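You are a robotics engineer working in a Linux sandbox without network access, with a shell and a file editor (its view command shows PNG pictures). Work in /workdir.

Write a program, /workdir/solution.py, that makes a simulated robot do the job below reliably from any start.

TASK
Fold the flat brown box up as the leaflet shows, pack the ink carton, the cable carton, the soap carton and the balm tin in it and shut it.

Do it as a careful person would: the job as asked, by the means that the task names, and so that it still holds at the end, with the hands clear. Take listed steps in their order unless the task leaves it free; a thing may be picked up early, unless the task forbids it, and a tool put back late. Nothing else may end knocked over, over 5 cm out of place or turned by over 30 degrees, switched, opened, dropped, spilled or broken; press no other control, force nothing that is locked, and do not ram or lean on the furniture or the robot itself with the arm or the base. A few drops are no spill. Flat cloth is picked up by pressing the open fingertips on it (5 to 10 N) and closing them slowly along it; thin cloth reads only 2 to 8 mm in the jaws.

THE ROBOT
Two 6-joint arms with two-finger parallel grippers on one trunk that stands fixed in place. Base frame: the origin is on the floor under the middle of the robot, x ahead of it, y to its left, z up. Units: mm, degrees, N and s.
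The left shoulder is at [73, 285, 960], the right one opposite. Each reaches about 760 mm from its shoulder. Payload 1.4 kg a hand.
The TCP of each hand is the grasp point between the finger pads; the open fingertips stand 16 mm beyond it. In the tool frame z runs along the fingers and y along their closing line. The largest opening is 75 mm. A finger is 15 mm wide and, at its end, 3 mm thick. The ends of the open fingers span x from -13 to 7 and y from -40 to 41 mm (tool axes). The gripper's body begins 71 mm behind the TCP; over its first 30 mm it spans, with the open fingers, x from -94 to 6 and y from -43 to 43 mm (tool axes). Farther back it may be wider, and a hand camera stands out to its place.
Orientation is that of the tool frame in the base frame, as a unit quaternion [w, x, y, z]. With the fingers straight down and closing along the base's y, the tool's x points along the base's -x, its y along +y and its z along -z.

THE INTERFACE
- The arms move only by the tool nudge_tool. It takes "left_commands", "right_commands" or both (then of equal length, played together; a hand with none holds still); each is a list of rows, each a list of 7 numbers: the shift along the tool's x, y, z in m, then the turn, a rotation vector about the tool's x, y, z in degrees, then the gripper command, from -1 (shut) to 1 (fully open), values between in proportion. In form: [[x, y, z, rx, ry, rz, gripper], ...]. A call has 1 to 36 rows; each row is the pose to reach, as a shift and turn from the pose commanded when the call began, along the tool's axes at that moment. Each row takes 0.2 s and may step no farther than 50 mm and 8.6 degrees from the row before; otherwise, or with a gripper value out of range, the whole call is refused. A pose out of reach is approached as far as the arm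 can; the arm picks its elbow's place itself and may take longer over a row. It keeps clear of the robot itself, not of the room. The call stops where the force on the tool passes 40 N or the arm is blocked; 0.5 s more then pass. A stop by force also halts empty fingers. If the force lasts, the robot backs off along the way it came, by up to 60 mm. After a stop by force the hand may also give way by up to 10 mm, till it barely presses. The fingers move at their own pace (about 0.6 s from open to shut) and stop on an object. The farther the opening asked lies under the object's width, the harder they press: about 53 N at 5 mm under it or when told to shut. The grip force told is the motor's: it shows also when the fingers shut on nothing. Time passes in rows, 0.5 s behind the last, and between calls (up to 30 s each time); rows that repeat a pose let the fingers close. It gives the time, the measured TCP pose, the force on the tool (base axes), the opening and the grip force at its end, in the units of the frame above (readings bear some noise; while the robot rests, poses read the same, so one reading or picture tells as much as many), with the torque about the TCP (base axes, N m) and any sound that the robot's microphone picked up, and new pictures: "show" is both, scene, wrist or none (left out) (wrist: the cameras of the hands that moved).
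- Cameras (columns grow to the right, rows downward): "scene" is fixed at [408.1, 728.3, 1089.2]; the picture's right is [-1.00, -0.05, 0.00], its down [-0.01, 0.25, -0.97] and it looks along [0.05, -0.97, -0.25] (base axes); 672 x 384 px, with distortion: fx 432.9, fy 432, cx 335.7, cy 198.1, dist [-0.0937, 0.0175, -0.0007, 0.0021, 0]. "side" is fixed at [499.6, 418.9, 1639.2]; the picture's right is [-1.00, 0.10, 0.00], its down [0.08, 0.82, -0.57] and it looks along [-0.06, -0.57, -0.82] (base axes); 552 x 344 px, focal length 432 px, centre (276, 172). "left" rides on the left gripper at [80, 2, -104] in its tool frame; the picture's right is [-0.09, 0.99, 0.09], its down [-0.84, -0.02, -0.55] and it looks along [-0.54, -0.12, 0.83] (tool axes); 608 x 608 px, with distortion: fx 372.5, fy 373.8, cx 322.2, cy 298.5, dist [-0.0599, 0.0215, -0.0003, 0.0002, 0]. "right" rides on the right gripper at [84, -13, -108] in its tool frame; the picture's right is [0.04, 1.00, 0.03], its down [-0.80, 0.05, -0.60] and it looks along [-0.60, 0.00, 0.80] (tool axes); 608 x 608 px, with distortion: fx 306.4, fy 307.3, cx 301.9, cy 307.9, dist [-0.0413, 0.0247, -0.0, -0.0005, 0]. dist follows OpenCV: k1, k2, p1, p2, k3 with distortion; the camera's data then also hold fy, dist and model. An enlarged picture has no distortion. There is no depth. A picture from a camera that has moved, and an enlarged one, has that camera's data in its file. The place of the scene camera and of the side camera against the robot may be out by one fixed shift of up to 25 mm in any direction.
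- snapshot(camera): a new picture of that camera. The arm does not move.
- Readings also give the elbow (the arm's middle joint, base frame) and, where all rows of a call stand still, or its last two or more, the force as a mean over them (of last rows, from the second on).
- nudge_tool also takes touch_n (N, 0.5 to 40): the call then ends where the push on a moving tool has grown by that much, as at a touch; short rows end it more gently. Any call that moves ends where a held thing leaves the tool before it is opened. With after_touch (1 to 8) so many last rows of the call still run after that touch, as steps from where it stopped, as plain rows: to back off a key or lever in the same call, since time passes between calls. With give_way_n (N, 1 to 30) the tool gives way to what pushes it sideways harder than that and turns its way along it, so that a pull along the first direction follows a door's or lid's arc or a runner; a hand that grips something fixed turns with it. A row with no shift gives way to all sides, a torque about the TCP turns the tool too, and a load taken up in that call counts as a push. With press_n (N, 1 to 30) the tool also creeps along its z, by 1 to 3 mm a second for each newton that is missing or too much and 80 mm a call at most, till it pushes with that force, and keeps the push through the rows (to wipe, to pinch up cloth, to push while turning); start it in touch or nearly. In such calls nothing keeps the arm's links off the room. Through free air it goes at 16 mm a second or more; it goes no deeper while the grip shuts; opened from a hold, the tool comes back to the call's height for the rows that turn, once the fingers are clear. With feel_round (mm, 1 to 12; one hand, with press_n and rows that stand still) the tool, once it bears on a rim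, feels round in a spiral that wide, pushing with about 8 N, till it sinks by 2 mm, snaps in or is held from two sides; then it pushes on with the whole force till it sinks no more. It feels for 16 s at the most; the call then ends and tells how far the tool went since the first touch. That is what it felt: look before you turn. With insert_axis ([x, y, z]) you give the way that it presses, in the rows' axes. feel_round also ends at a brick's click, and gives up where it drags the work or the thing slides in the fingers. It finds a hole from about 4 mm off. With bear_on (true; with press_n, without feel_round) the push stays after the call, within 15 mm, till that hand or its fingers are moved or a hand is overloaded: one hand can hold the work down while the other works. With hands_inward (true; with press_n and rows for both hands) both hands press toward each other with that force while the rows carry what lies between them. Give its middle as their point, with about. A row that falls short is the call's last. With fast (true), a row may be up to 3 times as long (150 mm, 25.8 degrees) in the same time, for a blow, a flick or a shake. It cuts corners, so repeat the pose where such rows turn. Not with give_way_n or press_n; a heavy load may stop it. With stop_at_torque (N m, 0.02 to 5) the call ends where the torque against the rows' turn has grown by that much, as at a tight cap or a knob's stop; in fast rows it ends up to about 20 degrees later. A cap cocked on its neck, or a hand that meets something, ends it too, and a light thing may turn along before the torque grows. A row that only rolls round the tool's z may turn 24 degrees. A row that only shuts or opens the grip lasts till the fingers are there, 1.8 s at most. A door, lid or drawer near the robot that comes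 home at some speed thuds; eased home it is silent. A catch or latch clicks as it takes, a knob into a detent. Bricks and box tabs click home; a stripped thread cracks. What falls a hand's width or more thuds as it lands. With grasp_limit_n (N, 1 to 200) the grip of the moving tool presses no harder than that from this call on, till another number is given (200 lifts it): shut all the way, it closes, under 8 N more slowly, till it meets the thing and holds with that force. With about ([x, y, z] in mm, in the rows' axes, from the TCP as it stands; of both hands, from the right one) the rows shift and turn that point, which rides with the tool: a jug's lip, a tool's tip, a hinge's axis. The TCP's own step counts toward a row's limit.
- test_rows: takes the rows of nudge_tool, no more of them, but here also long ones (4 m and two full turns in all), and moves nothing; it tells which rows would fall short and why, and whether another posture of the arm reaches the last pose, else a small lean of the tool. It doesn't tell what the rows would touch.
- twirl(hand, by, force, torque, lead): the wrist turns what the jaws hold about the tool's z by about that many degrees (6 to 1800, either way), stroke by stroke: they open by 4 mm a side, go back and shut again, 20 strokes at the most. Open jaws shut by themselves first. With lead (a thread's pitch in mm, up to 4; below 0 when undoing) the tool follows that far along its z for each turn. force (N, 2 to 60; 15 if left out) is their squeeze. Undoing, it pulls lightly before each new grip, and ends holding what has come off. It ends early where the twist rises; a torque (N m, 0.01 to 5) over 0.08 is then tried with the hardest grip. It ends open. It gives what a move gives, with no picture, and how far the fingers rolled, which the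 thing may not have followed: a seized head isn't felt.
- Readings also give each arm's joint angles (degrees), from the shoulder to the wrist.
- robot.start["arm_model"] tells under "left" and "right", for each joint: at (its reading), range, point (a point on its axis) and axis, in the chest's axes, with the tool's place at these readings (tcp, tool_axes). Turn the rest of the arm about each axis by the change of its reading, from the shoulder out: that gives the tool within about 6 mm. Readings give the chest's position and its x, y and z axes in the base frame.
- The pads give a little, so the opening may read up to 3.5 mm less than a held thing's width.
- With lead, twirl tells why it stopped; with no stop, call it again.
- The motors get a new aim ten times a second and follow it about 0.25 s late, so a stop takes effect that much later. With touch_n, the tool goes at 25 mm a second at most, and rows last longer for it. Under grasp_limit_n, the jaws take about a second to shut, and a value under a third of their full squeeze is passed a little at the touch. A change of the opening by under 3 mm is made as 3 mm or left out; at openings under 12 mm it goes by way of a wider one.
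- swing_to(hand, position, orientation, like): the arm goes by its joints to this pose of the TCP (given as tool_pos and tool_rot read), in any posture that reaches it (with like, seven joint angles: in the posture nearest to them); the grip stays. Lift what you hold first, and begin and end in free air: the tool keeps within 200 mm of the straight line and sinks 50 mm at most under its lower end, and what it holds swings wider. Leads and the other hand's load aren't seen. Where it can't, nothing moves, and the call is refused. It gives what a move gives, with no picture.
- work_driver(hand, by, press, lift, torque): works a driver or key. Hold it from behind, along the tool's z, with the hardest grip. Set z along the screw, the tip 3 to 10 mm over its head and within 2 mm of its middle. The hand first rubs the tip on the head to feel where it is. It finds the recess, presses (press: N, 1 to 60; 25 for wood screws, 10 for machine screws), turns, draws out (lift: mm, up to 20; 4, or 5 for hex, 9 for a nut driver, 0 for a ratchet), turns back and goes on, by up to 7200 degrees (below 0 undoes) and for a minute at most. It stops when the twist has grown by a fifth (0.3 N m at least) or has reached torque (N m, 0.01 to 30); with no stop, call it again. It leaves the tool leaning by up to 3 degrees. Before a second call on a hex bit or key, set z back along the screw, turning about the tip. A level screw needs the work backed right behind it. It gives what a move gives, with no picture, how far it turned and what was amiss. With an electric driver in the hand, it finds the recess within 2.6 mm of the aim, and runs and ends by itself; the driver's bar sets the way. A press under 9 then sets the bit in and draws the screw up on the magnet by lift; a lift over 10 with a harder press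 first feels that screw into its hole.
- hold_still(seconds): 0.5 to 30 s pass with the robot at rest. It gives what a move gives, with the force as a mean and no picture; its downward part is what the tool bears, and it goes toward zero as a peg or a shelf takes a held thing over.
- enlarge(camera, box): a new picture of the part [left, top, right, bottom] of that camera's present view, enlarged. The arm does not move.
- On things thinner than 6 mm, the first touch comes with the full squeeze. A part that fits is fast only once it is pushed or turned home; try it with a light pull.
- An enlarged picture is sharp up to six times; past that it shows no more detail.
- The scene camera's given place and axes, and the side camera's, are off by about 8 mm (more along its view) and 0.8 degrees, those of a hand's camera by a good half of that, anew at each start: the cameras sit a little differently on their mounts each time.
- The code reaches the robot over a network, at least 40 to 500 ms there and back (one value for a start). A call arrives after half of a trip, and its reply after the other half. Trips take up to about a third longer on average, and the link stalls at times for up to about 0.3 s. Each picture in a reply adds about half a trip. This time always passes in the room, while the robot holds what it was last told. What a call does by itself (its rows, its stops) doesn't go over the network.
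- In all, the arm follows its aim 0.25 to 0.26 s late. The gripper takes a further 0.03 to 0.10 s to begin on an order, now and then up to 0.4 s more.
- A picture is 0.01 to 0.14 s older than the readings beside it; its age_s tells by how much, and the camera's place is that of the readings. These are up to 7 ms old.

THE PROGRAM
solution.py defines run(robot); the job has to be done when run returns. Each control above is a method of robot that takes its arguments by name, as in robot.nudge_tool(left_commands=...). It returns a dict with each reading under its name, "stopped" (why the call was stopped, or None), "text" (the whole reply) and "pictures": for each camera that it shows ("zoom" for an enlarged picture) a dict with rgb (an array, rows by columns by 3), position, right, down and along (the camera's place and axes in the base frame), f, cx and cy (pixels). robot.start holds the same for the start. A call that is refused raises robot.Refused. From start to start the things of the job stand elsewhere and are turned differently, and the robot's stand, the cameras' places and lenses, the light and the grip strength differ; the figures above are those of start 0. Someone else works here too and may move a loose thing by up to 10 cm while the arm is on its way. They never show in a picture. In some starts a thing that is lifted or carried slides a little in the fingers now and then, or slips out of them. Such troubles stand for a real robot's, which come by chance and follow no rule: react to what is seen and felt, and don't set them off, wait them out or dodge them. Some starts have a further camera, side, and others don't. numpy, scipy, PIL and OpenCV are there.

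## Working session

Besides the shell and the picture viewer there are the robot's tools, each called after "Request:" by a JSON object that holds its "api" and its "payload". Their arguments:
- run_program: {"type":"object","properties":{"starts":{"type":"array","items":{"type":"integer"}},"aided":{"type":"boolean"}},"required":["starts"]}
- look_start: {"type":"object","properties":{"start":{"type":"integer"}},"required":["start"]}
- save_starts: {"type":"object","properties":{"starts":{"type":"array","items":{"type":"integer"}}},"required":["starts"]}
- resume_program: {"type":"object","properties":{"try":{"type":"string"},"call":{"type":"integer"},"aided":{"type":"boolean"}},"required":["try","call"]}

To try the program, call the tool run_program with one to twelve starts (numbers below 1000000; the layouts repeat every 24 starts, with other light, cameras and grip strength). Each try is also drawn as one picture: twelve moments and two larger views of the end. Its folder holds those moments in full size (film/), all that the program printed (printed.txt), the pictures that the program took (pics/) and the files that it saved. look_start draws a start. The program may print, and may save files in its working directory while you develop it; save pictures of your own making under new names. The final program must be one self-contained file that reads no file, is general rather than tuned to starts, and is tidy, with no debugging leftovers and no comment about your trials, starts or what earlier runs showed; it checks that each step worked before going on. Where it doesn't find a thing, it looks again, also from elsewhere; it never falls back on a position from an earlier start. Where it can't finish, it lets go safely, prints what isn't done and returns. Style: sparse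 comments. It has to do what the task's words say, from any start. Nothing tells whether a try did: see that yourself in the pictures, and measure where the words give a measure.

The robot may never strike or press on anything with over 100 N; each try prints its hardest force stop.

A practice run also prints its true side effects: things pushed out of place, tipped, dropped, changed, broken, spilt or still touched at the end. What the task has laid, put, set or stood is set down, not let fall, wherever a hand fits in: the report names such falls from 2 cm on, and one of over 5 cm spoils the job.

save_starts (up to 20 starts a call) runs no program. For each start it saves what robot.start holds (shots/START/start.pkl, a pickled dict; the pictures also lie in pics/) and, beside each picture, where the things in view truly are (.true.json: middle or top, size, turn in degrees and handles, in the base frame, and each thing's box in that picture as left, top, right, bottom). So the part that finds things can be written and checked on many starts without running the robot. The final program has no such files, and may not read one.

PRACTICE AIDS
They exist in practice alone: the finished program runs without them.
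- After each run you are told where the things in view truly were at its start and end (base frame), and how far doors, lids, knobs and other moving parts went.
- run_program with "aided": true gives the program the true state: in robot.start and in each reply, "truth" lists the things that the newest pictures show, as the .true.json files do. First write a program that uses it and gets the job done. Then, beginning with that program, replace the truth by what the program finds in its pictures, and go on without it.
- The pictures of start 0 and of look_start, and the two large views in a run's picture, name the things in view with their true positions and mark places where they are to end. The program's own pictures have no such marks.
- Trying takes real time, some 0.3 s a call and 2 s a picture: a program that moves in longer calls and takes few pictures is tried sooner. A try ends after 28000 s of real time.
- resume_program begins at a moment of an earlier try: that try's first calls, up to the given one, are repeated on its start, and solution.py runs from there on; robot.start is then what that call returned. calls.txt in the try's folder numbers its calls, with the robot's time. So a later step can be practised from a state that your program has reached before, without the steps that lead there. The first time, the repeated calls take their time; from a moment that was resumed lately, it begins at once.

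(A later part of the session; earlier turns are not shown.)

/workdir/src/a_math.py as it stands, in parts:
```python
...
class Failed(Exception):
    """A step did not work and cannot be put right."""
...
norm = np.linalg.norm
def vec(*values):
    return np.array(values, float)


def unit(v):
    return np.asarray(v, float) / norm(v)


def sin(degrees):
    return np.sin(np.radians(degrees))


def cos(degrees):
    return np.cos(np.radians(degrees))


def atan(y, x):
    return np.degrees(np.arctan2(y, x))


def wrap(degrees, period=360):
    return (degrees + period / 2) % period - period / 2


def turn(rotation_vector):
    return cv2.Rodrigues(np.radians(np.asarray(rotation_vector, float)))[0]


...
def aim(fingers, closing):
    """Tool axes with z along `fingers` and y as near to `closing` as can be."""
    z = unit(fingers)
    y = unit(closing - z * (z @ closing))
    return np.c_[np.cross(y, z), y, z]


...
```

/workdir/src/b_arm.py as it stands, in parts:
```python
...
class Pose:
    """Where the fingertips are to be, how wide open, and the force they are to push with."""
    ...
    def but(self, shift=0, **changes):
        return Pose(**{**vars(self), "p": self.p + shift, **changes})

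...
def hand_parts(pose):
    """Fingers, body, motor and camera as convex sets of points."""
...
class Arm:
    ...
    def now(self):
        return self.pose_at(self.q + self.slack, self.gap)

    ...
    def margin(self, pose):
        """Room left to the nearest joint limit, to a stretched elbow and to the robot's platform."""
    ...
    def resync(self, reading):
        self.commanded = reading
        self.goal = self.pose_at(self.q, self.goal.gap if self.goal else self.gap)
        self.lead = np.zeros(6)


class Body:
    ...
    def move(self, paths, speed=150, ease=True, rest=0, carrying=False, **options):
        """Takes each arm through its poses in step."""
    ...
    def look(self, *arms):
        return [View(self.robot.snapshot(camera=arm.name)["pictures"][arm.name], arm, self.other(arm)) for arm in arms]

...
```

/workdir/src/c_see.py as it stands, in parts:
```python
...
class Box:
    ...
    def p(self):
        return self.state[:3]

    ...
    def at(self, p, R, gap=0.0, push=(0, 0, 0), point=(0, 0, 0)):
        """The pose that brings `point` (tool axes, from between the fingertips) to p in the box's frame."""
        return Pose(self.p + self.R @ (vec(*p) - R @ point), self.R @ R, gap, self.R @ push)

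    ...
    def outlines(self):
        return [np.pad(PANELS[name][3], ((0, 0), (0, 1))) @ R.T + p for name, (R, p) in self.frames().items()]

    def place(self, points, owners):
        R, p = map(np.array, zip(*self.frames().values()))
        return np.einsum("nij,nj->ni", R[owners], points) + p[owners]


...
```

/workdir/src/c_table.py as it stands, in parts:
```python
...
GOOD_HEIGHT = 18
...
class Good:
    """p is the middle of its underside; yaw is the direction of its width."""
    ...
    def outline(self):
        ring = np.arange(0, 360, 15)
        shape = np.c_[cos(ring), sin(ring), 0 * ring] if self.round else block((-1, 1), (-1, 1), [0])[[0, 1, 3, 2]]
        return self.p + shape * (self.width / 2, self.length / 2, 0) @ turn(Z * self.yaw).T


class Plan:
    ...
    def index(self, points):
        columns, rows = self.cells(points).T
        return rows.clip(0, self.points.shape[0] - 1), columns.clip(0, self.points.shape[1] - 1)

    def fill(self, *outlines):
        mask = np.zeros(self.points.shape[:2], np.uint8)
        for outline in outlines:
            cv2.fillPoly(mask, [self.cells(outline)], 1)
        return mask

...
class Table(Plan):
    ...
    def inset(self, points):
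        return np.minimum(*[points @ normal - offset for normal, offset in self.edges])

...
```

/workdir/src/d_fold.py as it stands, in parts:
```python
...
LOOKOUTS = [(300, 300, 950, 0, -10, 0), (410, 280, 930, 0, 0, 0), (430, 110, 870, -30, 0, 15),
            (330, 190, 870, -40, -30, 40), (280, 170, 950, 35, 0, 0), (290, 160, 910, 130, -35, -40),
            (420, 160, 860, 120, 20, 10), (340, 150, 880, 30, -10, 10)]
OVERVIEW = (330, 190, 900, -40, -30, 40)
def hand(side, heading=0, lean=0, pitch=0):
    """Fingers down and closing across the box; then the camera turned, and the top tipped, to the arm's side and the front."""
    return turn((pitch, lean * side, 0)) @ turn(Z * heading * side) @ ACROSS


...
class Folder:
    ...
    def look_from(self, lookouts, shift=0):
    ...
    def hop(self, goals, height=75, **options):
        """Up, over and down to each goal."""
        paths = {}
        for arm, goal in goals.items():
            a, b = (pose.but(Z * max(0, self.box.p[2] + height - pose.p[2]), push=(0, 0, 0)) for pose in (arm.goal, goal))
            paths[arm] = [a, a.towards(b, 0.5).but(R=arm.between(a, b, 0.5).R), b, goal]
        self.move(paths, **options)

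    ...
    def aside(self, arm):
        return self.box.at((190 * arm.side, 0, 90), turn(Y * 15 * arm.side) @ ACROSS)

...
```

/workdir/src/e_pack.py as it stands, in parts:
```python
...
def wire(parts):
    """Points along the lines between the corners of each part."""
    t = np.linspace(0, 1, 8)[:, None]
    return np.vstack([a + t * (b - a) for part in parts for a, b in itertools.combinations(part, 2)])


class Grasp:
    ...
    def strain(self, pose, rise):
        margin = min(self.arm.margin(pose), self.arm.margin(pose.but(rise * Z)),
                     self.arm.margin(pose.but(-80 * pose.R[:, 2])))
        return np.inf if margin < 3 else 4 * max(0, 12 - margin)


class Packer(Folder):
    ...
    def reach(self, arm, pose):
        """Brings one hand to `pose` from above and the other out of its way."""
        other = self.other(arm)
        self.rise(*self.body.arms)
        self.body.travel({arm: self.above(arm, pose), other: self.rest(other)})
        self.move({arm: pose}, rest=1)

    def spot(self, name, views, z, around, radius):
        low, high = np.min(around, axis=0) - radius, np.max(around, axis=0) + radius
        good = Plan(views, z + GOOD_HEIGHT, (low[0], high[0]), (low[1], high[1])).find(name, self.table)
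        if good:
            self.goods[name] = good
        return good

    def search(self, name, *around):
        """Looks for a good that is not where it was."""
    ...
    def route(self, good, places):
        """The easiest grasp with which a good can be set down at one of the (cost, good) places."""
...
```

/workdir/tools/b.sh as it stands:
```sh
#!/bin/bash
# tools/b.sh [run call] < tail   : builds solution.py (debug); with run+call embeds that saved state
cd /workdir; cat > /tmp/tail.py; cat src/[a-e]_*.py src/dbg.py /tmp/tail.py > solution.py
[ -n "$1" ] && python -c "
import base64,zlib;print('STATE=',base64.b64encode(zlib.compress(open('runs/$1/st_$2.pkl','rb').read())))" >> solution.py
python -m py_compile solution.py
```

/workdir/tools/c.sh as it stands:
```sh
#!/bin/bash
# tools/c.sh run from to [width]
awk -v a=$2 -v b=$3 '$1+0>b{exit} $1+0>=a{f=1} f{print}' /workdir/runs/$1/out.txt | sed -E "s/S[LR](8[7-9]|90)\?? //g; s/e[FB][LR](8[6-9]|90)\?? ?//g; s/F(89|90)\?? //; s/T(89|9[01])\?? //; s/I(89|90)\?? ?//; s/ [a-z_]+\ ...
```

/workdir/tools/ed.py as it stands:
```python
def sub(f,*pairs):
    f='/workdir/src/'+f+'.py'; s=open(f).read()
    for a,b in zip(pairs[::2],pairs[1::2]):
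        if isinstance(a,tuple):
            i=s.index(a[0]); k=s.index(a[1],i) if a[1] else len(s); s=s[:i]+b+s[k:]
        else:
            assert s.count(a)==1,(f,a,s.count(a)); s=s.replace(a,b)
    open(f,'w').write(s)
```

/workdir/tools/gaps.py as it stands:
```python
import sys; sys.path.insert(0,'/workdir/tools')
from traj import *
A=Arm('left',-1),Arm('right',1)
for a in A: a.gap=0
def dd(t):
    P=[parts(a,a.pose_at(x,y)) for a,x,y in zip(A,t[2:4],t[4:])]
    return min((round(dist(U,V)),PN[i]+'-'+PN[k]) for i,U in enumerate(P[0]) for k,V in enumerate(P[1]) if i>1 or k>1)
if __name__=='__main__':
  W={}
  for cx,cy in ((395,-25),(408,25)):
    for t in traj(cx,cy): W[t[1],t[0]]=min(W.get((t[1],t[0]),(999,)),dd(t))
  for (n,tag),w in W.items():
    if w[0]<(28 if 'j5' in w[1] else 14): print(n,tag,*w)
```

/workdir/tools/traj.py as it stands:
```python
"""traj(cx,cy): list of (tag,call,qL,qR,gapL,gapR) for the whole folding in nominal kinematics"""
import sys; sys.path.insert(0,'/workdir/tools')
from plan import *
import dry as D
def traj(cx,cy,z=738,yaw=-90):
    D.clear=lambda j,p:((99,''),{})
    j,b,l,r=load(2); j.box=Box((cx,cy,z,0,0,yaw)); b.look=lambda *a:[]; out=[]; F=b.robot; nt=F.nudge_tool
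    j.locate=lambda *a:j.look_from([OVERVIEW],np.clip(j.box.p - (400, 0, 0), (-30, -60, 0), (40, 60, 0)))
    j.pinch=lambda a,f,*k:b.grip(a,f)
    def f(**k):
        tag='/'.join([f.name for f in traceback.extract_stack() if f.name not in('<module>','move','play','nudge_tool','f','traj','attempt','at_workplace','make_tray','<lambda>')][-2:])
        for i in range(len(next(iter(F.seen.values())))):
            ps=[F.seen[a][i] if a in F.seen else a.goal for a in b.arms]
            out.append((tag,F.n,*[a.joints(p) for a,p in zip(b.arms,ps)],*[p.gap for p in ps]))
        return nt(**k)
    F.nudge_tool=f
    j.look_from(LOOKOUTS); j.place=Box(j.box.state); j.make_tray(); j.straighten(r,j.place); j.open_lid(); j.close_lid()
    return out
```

View /tmp/m.png

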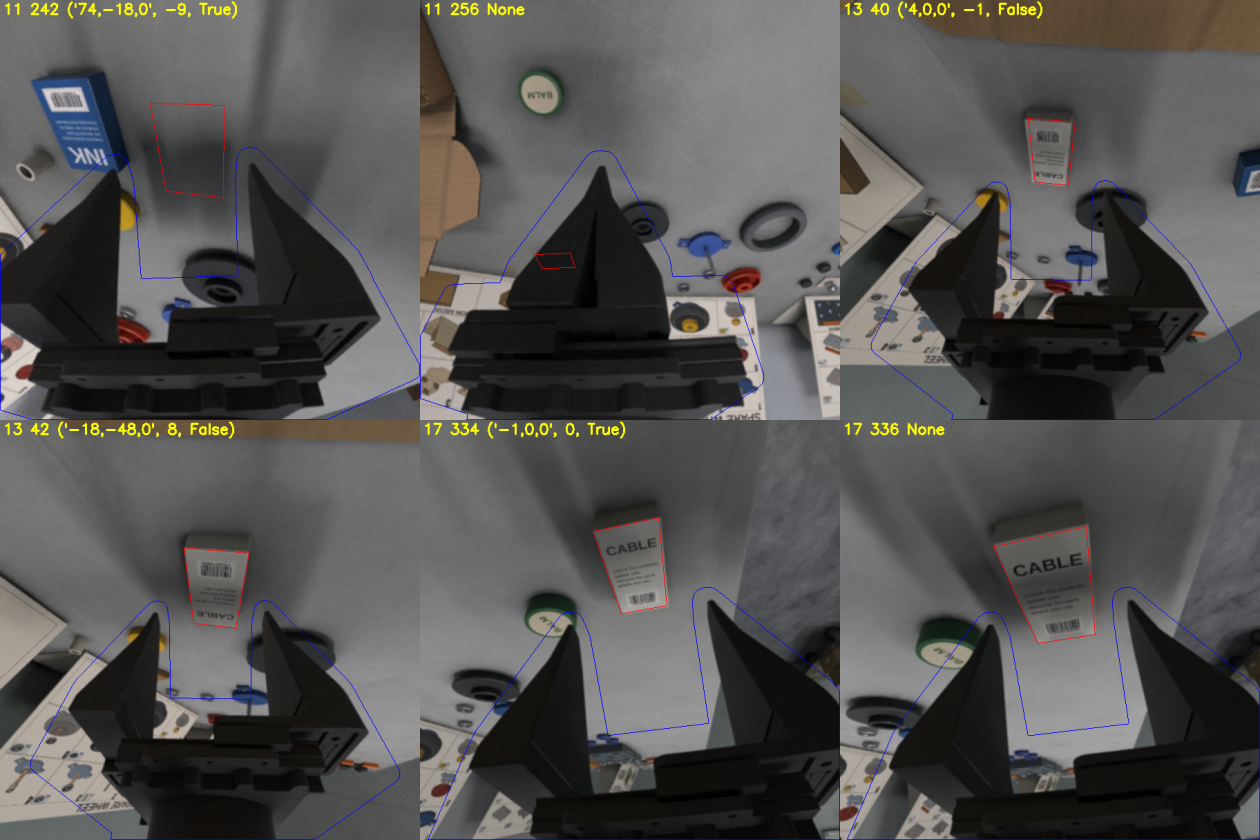

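```bash
cd /workdir; cat > /tmp/e.py <<'E'
import sys; sys.path.insert(0,'/workdir/tools')
from ed import sub
sub('b_arm',
'''            rows = {arm: rows.get(arm, [arm.goal] * count)[done:] for arm in self.arms}
            for arm in self.arms:
                if self.reply["stopped"] or arm.name in stop:
                    arm.resync(still.get(arm, arm.reading))
                    arm.adrift = True
''','''            for arm in self.arms if self.reply["stopped"] else rows:
                arm.resync(still.get(arm, arm.reading))
                arm.adrift = True
            rows = {arm: rows.get(arm, [goals[arm]] * count)[done:] for arm in self.arms}
''',
'''        stops = 0
''','''        stops, goals = 0, {arm: arm.goal for arm in self.arms}
''')
sub('d_fold',
('LOOKOUTS = [','OVERVIEW ='),'''LOOKOUTS = [(410, 280, 930, 0, 0, 0), (300, 300, 950, 0, -10, 0), (290, 165, 910, 130, -35, -40),
            (280, 195, 950, 35, 0, 0), (330, 190, 870, -40, -30, 40), (430, 110, 870, -30, 0, 15),
            (340, 150, 880, 30, -10, 10), (420, 160, 860, 120, 20, 10)]
FAR_LOOKOUT = (480, 270, 930, 0, 35, 0)
''',
'''        self.hop({presser: self.aside(presser)})
        self.hop({presser: top.but(12 * Z)})
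''','''        self.move({presser: [presser.goal.but(4 * Z, push=(0, 0, 0)), self.box.at((62 * presser.side, 15, 68), hand(presser.side, 20, 30)),
                             top.but(12 * Z)]})
''')
sub('c_table','''        self.round = self.width == self.length
''','''        self.round, self.checked = self.width == self.length, False
''')
sub('e_pack',
'''        for lookouts in (LOOKOUTS[:2], LOOKOUTS[4:6]):
            views += self.look_from(lookouts)
            if self.spot(name, views, self.box.p[2], around, 200):
                return
''','''        for lookouts in (LOOKOUTS[:2], [FAR_LOOKOUT, LOOKOUTS[3]], [LOOKOUTS[2], LOOKOUTS[1], OVERVIEW]):
            views += self.look_from(lookouts)
            if self.spot(name, views, self.box.p[2], around, 200):
                self.goods[name].checked = True
                return
''',
('        for height in (28, 0):','            if min(arm.margin(pose), arm'),'''        seen = good
        for height in (28, 0):
            new = self.spot(name, self.body.look(arm), good.p[2], [good.p], 120)
            if new and norm(new.p - good.p) < 15 and abs(good.turned(new)) < 12:
                seen = new
            elif new and new.clear:
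                return
            elif not good.checked:
                return self.search(name, good.p)
            self.goods[name] = seen
            pose = grasp.pose(seen, spin + good.turned(seen) + bearing(arm, good.p) - bearing(arm, seen.p))
''',
('    def pull(','    def route('),'''    def rakes(self, good, arm, angle, heights):
        """A cost and a pose with the fingertips behind the good, or failing that on it, for moving it towards `angle`."""
        way, outward = vec(cos(angle), sin(angle), 0), bearing(arm, good.p)
        back = ((good.p - good.outline()) @ way).max()
        spins = sorted(wrap(angle - outward + vec(0, 90, 180, 270)), key=abs)[:3]
        for cost, offset in ((0, 8 * Z - (back + 12) * way), (60, 12 * Z - (back + 4) * way), (300, GOOD_HEIGHT * Z)):
            for spin, pitch in itertools.product(spins, range(0, 57, 4)):
                R = turn(Z * outward) @ turn(-Y * pitch) @ turn(Z * spin) @ aim(-Z, Y)
                pose = Pose(good.p + offset, R, 22 * (abs(R[:, 1] @ way) < 0.3))
                if min(arm.margin(pose.but(shift)) for shift in (0, 30 * Z, 50 * way)) > 1.5 and self.fits(pose, heights):
                    return [(cost, pose)]
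        return []

    def pull(self, good):
        """Rakes a good that cannot be gripped to a freer place nearer a shoulder."""
        heights, options = self.heights(good.name), []
        clutter = heights - self.box.p[2] + 3 * self.table.fill(*self.box.outlines())
        for arm, angle in itertools.product(self.body.arms, range(0, 360, 15)):
            for (cost, start), length in itertools.product(self.rakes(good, arm, angle, heights), (50, 85, 120)):
                shift = length * vec(cos(angle), sin(angle), 0)
                end = Good(good.name, good.p + shift, good.yaw, good.scale * 1.3)
                way = self.table.fill(*[good.outline() + t * shift for t in (0.3, 0.6)], end.outline())
                if arm.margin(start.but(shift)) > 2 and self.table.inset(end.p) > 30 and self.fits(start.but(shift), heights):
                    far = abs(norm(end.p[:2] - (60, -300 * arm.side)) - 400)
                    options.append((cost + (way * clutter).sum() / 8 + far, arm, start, shift))
        if not options:
            raise Failed(f"the {good.name} is out of reach")
        _, arm, start, shift = min(options, key=lambda option: option[0])
        self.reach(arm, start.but(30 * Z))
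        self.move({arm: [start.but(push=-3 * Z), start.but(shift, push=2 * unit(shift) - 3 * Z)]}, 50)
        self.move({arm: [arm.now, arm.now.but(30 * Z)]})
        self.search(good.name, good.p)

''',
('    def grasps(','    def reach('),'''    def fits(self, pose, heights):
        points = pose.p + hand_wire(round(pose.gap)) @ pose.R.T
        room = np.where((pose.p - points) @ pose.R[:, 2] < 77, -3, 10)
        return (points[:, 2] - room > heights[self.table.index(points)]).all()

    def grasps(self, good):
        """The ways to take a good, the easiest first."""
        heights, found = self.heights(good.name), []
        for how in itertools.product(self.body.arms, (20, 10, 30, 40, 0, -10), (0, -8, 8, -15, 15), (22, 12)):
            grasp = Grasp(*how)
            for spin in grasp.spins(good):
                pose = grasp.pose(good, spin)
                cost = grasp.strain(pose, 35) + abs(grasp.tilt - 17) + 3 * abs(grasp.roll) + abs(spin) / 8 + 2 * (22 - grasp.room)
                if cost < np.inf and self.fits(pose, heights):
                    found.append((cost + good.p[1] * grasp.arm.side / 20, grasp, spin))
        return sorted(found, key=lambda option: option[0])

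''',
'''class Grasp:''','''@functools.cache
def hand_wire(gap):
    return wire(hand_parts(Pose((0, 0, 0), np.eye(3), gap)))


def bearing(arm, p):
    return atan(p[1] + 300 * arm.side, p[0] - 60)


class Grasp:''',
'''    def bearing(self, p):
        return atan(p[1] + 300 * self.arm.side, p[0] - 60)

''','',
'- self.bearing(good.p))\n        return spins','- bearing(self.arm, good.p))\n        return spins',
'(self.bearing(good.p) + spin)','(bearing(self.arm, good.p) + spin)',
'grasp.bearing(place.p)','bearing(grasp.arm, place.p)')
E
python /tmp/e.py && tools/b.sh < tools/full.txt && python tools/gaps.py | grep -v -E 'ear|shut'; n=$(grep -E '^## [0-9]+ .* pack' runs/062_start12/out.txt | cut -d' ' -f2); tools/c.sh 062_start12 $((n+1)) $((n+38)) 125 | sed -E 's/ \| [0-9,-]+ / | /'
```

```text
108 roll_front 12 body-fB
110 roll_front 19 motor-j5
198 look_from/travel 26 body-j5
358 hop L -56,-64,29 d -1,-1,-1 f -5,-1,8 g44 | B42
359 grip L -56,-63,29 d -1,0,-1 f -6,-1,9 g9 | B41
360 hold L -55,-66,29 d 0,-3,-1 f -1,0,2 g9 | B41
361 hop R 162,157,126 d 0,0,1 f 0,0,1 g75 | B41
362 stand_lid R 121,86,119 d 2,2,-1 f 0,0,-1 g8 | L14
363 grip R 120,84,120 d 1,0,0 f 0,0,-1 g2 | L18 wR4
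364 let_go L -55,-66,29 d 0,-2,-1 f -2,0,3 g41 | L18 wR4
365 hop L -205,-65,74 d 0,-2,-1 f 0,0,2 g41 | B71 L18 wR4
366 hop L -163,86,161 d -1,0,-1 f -2,-1,3 g50 | B71 L18 wR4
367 take_wing L -119,86,119 d 0,1,-1 f -2,0,2 g10 | B71 L18 wR4
368 grip L -119,86,118 d 0,0,-2 f -2,-1,3 g2 | B70 L19 wR4
369 twist_wing L -77,59,118 d 5,-1,-2 f -1,3,-4 g2 | B71 L19 wL111 wR4
370 twist_wing L -104,61,120 d 1,-1,0 f 1,1,-2 g2 | B70 L20 wL63 wR3
371 twist_wing R 81,61,119 d -1,1,-1 f 0,1,-1 g2 | B70 L20 wL66 wR108
372 twist_wing R 106,62,121 d 1,1,1 f 0,-1,0 g2 | B73 L18 wL64 wR60
373 leave_wing R 123,27,159 d 0,0,0 f 0,-1,1 g25 | B73 L18 wL64 wR59
374 hem R 135,81,111 d 0,0,-1 f 0,0,0 g44 | B73 L18 wL64 wR59
375 hem L -105,62,121 d 0,0,1 f 0,0,-1 g2 R 67,80,113 d 1,-2,1 f -2,1,-2 g17 | B73 L18 wL64 wR153
376 hem R 68,83,113 d 2,1,1 f -2,0,-2 g5 | B73 L18 wL65 wR172
## 376 884s hem(right,0) | B73 L18 wL65 wR172
377 fold_wings R 149,69,111 d -1,-1,-1 f 2,0,2 g74 | B73 L18 wL64 wR98
378 hop R 89,16,161 d 0,-1,-2 f 0,-1,2 g51 | B73 L18 wL64 wR98
379 take_wing R 89,59,120 d -1,0,0 f 0,-1,1 g10 | B73 L18 wL64 wR97
380 grip R 90,59,120 d 0,1,0 f 0,-2,2 g2 | B73 L18 wL64 wR90
381 leave_wing L -122,26,159 d 1,-1,0 f 1,2,-2 g25 | B73 L18 wL61 wR90
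382 hem L -135,80,111 d 0,-1,-1 f 0,0,1 g44 | B73 L18 wL61 wR90
383 hem L -66,84,114 d 0,2,2 f -2,-1,1 g17 R 87,60,120 d -3,2,0 f 1,-3,4 g2 | B73 L18 wL28 wR90
384 hem L -66,86,113 d 0,3,1 f 0,0,0 g14 | B73 L17 wL22 wR90
## 384 909s hem(left,13) | B73 L17 wL22 wR90
385 leave_wing R 89,20,158 d 1,0,-1 f 0,-2,3 g25 | B74 L16 wL22 wR90
386 fold_flap L -66,86,114 d 0,4,2 f 0,0,0 g12 | B74 L16 wL22 wR90
387 hop R 61,78,227 d 0,1,1 f 0,0,-1 g59 | B74 L16 wL22 wR90
388 fold_flap R 45,85,182 d 0,2,-1 f 1,-1,5 g8 | B74 L16 fl2 wL24 wR90
389 grip R 44,86,182 d 0,2,-1 f 1,-1,5 g2 | B74 L17 fl7 wL18 wR90
390 twist L -65,127,97 d 1,2,0 f 0,0,0 g12 R 48,139,158 d 3,3,6 f 0,-2,0 g2 | B51 L17 fl102 wL19 wR90
391 twist L -66,79,111 d 0,-4,-1 f -2,0,1 g12 R 46,77,179 d 1,2,2 f 0,-1,0 g2 | B75 L14 fl57 wL16 wR90
392 fold_flap R 62,38,200 d 2,0,-1 f 0,-1,1 g30 | B73 L14 fl56 wL19 wR90
## 392 931s fold_flap(right) | B73 L14 fl56 wL19 wR90
393 lower_lid R 116,9,209 d 0,-1,0 f 0,0,1 g50 | B73 L14 fl56 wL19 wR90
394 lower_lid L -66,54,110 d 0,-2,-1 f -1,0,1 g12 | B86 L17 fl56 wL18 wR90
395 lower_lid L -67,33,101 d -1,-1,-2 f -1,0,1 g12 | B90 L28 fl56 wL18 wR90
```

```bash
cd /workdir && wc src/*.py && cat src/c_table.py
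```

```text
    70    170   1465 src/a_math.py
   257   1565  11786 src/b_arm.py
    75    287   4225 src/base0.py
   361   2223  17434 src/c_see.py
   183   1150   9101 src/c_table.py
     1     66    444 src/cal.py
   509   3336  27405 src/d_fold.py
   109    537   7246 src/dbg.py
    49    246   3512 src/dbg0.py
    21     29   1489 src/e1.py
    16     38    922 src/e2.py
    30     75   1712 src/e3.py
    31     84   1945 src/e4.py
    18     51    820 src/e5.py
    20     44   1219 src/e6.py
    24     53   1465 src/e7.py
     7     29    521 src/e8.py
    21     54   1396 src/e9.py
   376   2098  18638 src/e_pack.py
    38    103   2044 src/kin0.py
  2216  12238 114789 total
# ---------------------------------------------------------------- the table and the goods

GOODS = {"ink carton": (48, 70), "cable carton": (42, 88.5), "soap carton": (46, 66), "balm tin": (51, 51)}
WHITE = "cable carton"
GOOD_HEIGHT = 18
CELL = 2


def disc(diameter):
    return cv2.getStructuringElement(cv2.MORPH_ELLIPSE, (int(diameter / CELL) | 1,) * 2)


def opened(image, size):
    return cv2.morphologyEx(image, cv2.MORPH_OPEN, disc(size))


def closed(image, size):
    return cv2.morphologyEx(image, cv2.MORPH_CLOSE, disc(size))


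def matched(image, shape):
    return cv2.filter2D(image, -1, np.float32(shape), borderType=cv2.BORDER_CONSTANT)


def looks_like(name, colours):
    r, g, b = np.moveaxis(np.log(colours + 6), -1, 0)
    if name == "ink carton":
        mask = (b - r > 0.3) & (b > g)
    elif name == "soap carton":
        mask = (r - g > 0.17) & (r - g < 0.85) & (b - g > -0.15 * (r - g)) & (b < r)
    elif name == "balm tin":
        mask = (g - r > 0.07) & (g - b > 0.1)
    else:
        mask = (g - opened(closed(g, 10), 58) > 0.22) & (abs(r - b) < 0.2) & (abs(r - g) < 0.15)
    mask = opened(closed(np.uint8(mask), 12), 18) if name == WHITE else closed(np.uint8(mask), 12)
    for loop in cv2.findContours(mask, cv2.RETR_EXTERNAL, cv2.CHAIN_APPROX_SIMPLE)[0]:
        if max(cv2.boundingRect(loop)[2:]) * CELL < 140:
            cv2.fillConvexPoly(mask, cv2.convexHull(loop), 1)
    return opened(mask, 10)


class Good:
    """p is the middle of its underside; yaw is the direction of its width."""

    def __init__(self, name, p, yaw, scale=1.0, clear=True):
        self.name, self.p, self.yaw, self.scale, self.clear = name, vec(*p), yaw, scale, clear
        self.width, self.length = scale * vec(*GOODS[name])
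        self.round, self.checked = self.width == self.length, False

    def outline(self):
        ring = np.arange(0, 360, 15)
        shape = np.c_[cos(ring), sin(ring), 0 * ring] if self.round else block((-1, 1), (-1, 1), [0])[[0, 1, 3, 2]]
        return self.p + shape * (self.width / 2, self.length / 2, 0) @ turn(Z * self.yaw).T


class Plan:
    """The pictures laid out on a level plane, in cells."""

    def __init__(self, views, z, xs=(100, 800), ys=(-560, 620)):
        self.points = grid(xs, ys, z, CELL)
        self.views = views
        self.seen = [view.sees(self.points) for view in views]
        self.colours = [sample(view.colours(), view.project(self.points)) for view in views]

    def cells(self, points):
        return np.round((points - self.points[0, 0])[..., :2] / CELL).astype(np.int32)

    def index(self, points):
        columns, rows = self.cells(points).T
        return rows.clip(0, self.points.shape[0] - 1), columns.clip(0, self.points.shape[1] - 1)

    def fill(self, *outlines):
        mask = np.zeros(self.points.shape[:2], np.uint8)
        for outline in outlines:
            cv2.fillPoly(mask, [self.cells(outline)], 1)
        return mask

    def vote(self, layers):
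        """The mean over the pictures, in which steep views count more."""
        weights = [seen * ((view.p - self.points)[..., 2] / norm(view.p - self.points, axis=-1)) ** 4
                   for view, seen in zip(self.views, self.seen)]
        return (sum(w * layer for w, layer in zip(weights, layers)) / (sum(weights) + 0.01)).astype(np.float32)

    def slopes(self):
        """The way in which the pictures get whiter at each cell; of full length at a sharp edge."""
        layers = []
        for colours, seen in zip(self.colours, self.seen):
            slope = np.array(np.gradient(cv2.GaussianBlur(closed(np.log(colours.min(-1) + 6), 14), (0, 0), 0.7))[::-1])
            size = norm(slope, axis=0)
            layers.append(slope * size / (size ** 2 + 0.03 ** 2) * cv2.erode(np.uint8(seen), disc(6)))
        return np.dstack(self.vote(layers))

    def find(self, name, table):
        """The good whose top lies in this plane, or None. The white one is told by its edges as well as its colour."""
        masks = [looks_like(name, colours) for colours in self.colours]
        votes, half, guesses = self.vote(masks), 32, []
        slopes = self.slopes() if name == WHITE else None
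        for yaw in range(0, 180, 6):
            inside = self.fill(Good(name, self.points[half, half], yaw, 0.97).outline())[:2 * half + 1, :2 * half + 1]
            band = cv2.dilate(inside, disc(30)) - cv2.dilate(inside, disc(10))
            scores = matched(votes, inside / inside.sum() - 1.5 * band / band.sum())
            if name == WHITE:
                rim = np.gradient(np.float32(inside))[::-1]
                scores = 0.3 * scores + 0.7 * sum(matched(slopes[..., k], rim[k]) for k in (0, 1)) / norm(rim, axis=0).sum()
            _, score, _, (column, row) = cv2.minMaxLoc(scores * (table.inset(self.points) > -15))
            guesses.append((score, *self.points[row, column], yaw))
        score, x, y, z, yaw = max(guesses)
        if score < 0.4:
            return None
        guess = Good(name, (x, y, z), yaw)
        x, y, yaw, scale = self.fit_rim(guess, slopes) if name == WHITE else self.fit_hull(guess, masks)
        return Good(name, (x, y, z - GOOD_HEIGHT), yaw, scale, score > 0.62)

    def fit_rim(self, guess, slopes):
        points, outward = dotted([tuple(p[:2]) for p in Good(guess.name, (0, 0, 0), 0).outline()[::-1]])
        slopes = cv2.GaussianBlur(slopes, (0, 0), 0.8)

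        def errors(state):
            R = turn(Z * state[2])
            cells = ((state[3] * points @ R.T - self.points[0, 0])[:, :2] + state[:2]) / CELL
            found = [map_coordinates(slopes[..., k], cells.T[::-1], order=1) for k in (0, 1)]
            return np.r_[1 + (found * (R @ outward.T)[:2]).sum(0), (state[3] - 1) * 10]

        return least_squares(errors, (*guess.p[:2], guess.yaw, 1), x_scale=(1, 1, 2, 0.03), max_nfev=30).x

    def fit_hull(self, guess, masks):
        ring, z = np.arange(0, 360, 15), guess.p[2]
        ways, reaches = np.c_[cos(ring), sin(ring), 0 * ring].T, []
        inside = self.fill(guess.outline())
        for view, mask, seen in zip(self.views, masks, self.seen):
            if seen[inside > 0].all() and mask[inside > 0].mean() > 0.6:
                reaches.append((view.p, (self.points[mask * cv2.dilate(inside, disc(50)) > 0] @ ways).max(0) + CELL / 2))

        def errors(state):
            top, out = Good(guess.name, (*state[:2], z), state[2], state[3]).outline(), [[(state[3] - 1) * 30]]
            for eye, reach in reaches:
                foot = eye + (top - eye) * (eye[2] - z) / (eye[2] - z + GOOD_HEIGHT)
                out.append(((np.vstack([top, foot]) @ ways).max(0) - reach) * unit(eye - top[0])[2] ** 2)
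            return np.concatenate(out)

        fits = [least_squares(errors, (*guess.p[:2], guess.yaw + a, 1), loss="cauchy", x_scale=(1, 1, 2, 0.03)) for a in (0, 60, 120)]
        return min(fits, key=lambda fit: fit.cost).x


class Table(Plan):
    """Its near and right edge, and where things stand on it."""

    def __init__(self, views, box):
        super().__init__(views, box.p[2])
        things, slopes = [], []
        for colours, seen in zip(self.colours, self.seen):
            logs = np.log(colours + 6)
            level = cv2.GaussianBlur(logs[..., 1], (0, 0), 1)
            dark = cv2.morphologyEx(opened(level, 58), cv2.MORPH_CLOSE, np.ones((71, 71))) - level > 0.45
            things.append((np.ptp(logs, axis=-1) > 0.25) | dark | (level - opened(level, 30) > 0.25))
            slopes.append(np.clip(np.gradient(level), -0.05, 0.05) * cv2.erode(np.uint8(seen & ~is_card(colours)), disc(14)))
        self.taken = np.uint8(self.vote(things) > 0.5)
        self.edges = [self.edge(self.vote([slope[k] for slope in slopes]), heading, box.p) for k, heading in ((1, 0), (0, 90))]

    def edge(self, rise, heading, inside):
        """Inward normal and offset of the first sharp line beyond which the pictures are darker."""
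        lines = []
        for angle in np.arange(heading - 15, heading + 15, 0.5):
            normal = vec(cos(angle), sin(angle), 0)
            beyond = np.int32((inside - self.points) @ normal / CELL)
            near = (beyond > 0) & (beyond < 250) & (abs((self.points - inside) @ np.cross(Z, normal)) < 330)
            sums = np.bincount(beyond[near], rise[near], 250)
            lines += [(sums[k] - max(sums[k - 6], 0), k, angle) for k in range(50, 250)]
        strong = [line for least in [0.55 * max(lines)[0]] for line in lines if line[0] >= least]
        first = min(k for _, k, _ in strong)
        _, k, angle = max(line for line in strong if line[1] < first + 8)
        normal = vec(cos(angle), sin(angle), 0)
        return normal, inside @ normal - CELL * k

    def inset(self, points):
        return np.minimum(*[points @ normal - offset for normal, offset in self.edges])

    def forget(self, outlines):
        """Leaves only the things that are no part of the job."""
        self.taken = opened(self.taken * (1 - cv2.dilate(self.fill(*outlines), disc(50))) * (self.inset(self.points) > 25), 12)
        self.views = self.seen = self.colours = []
```

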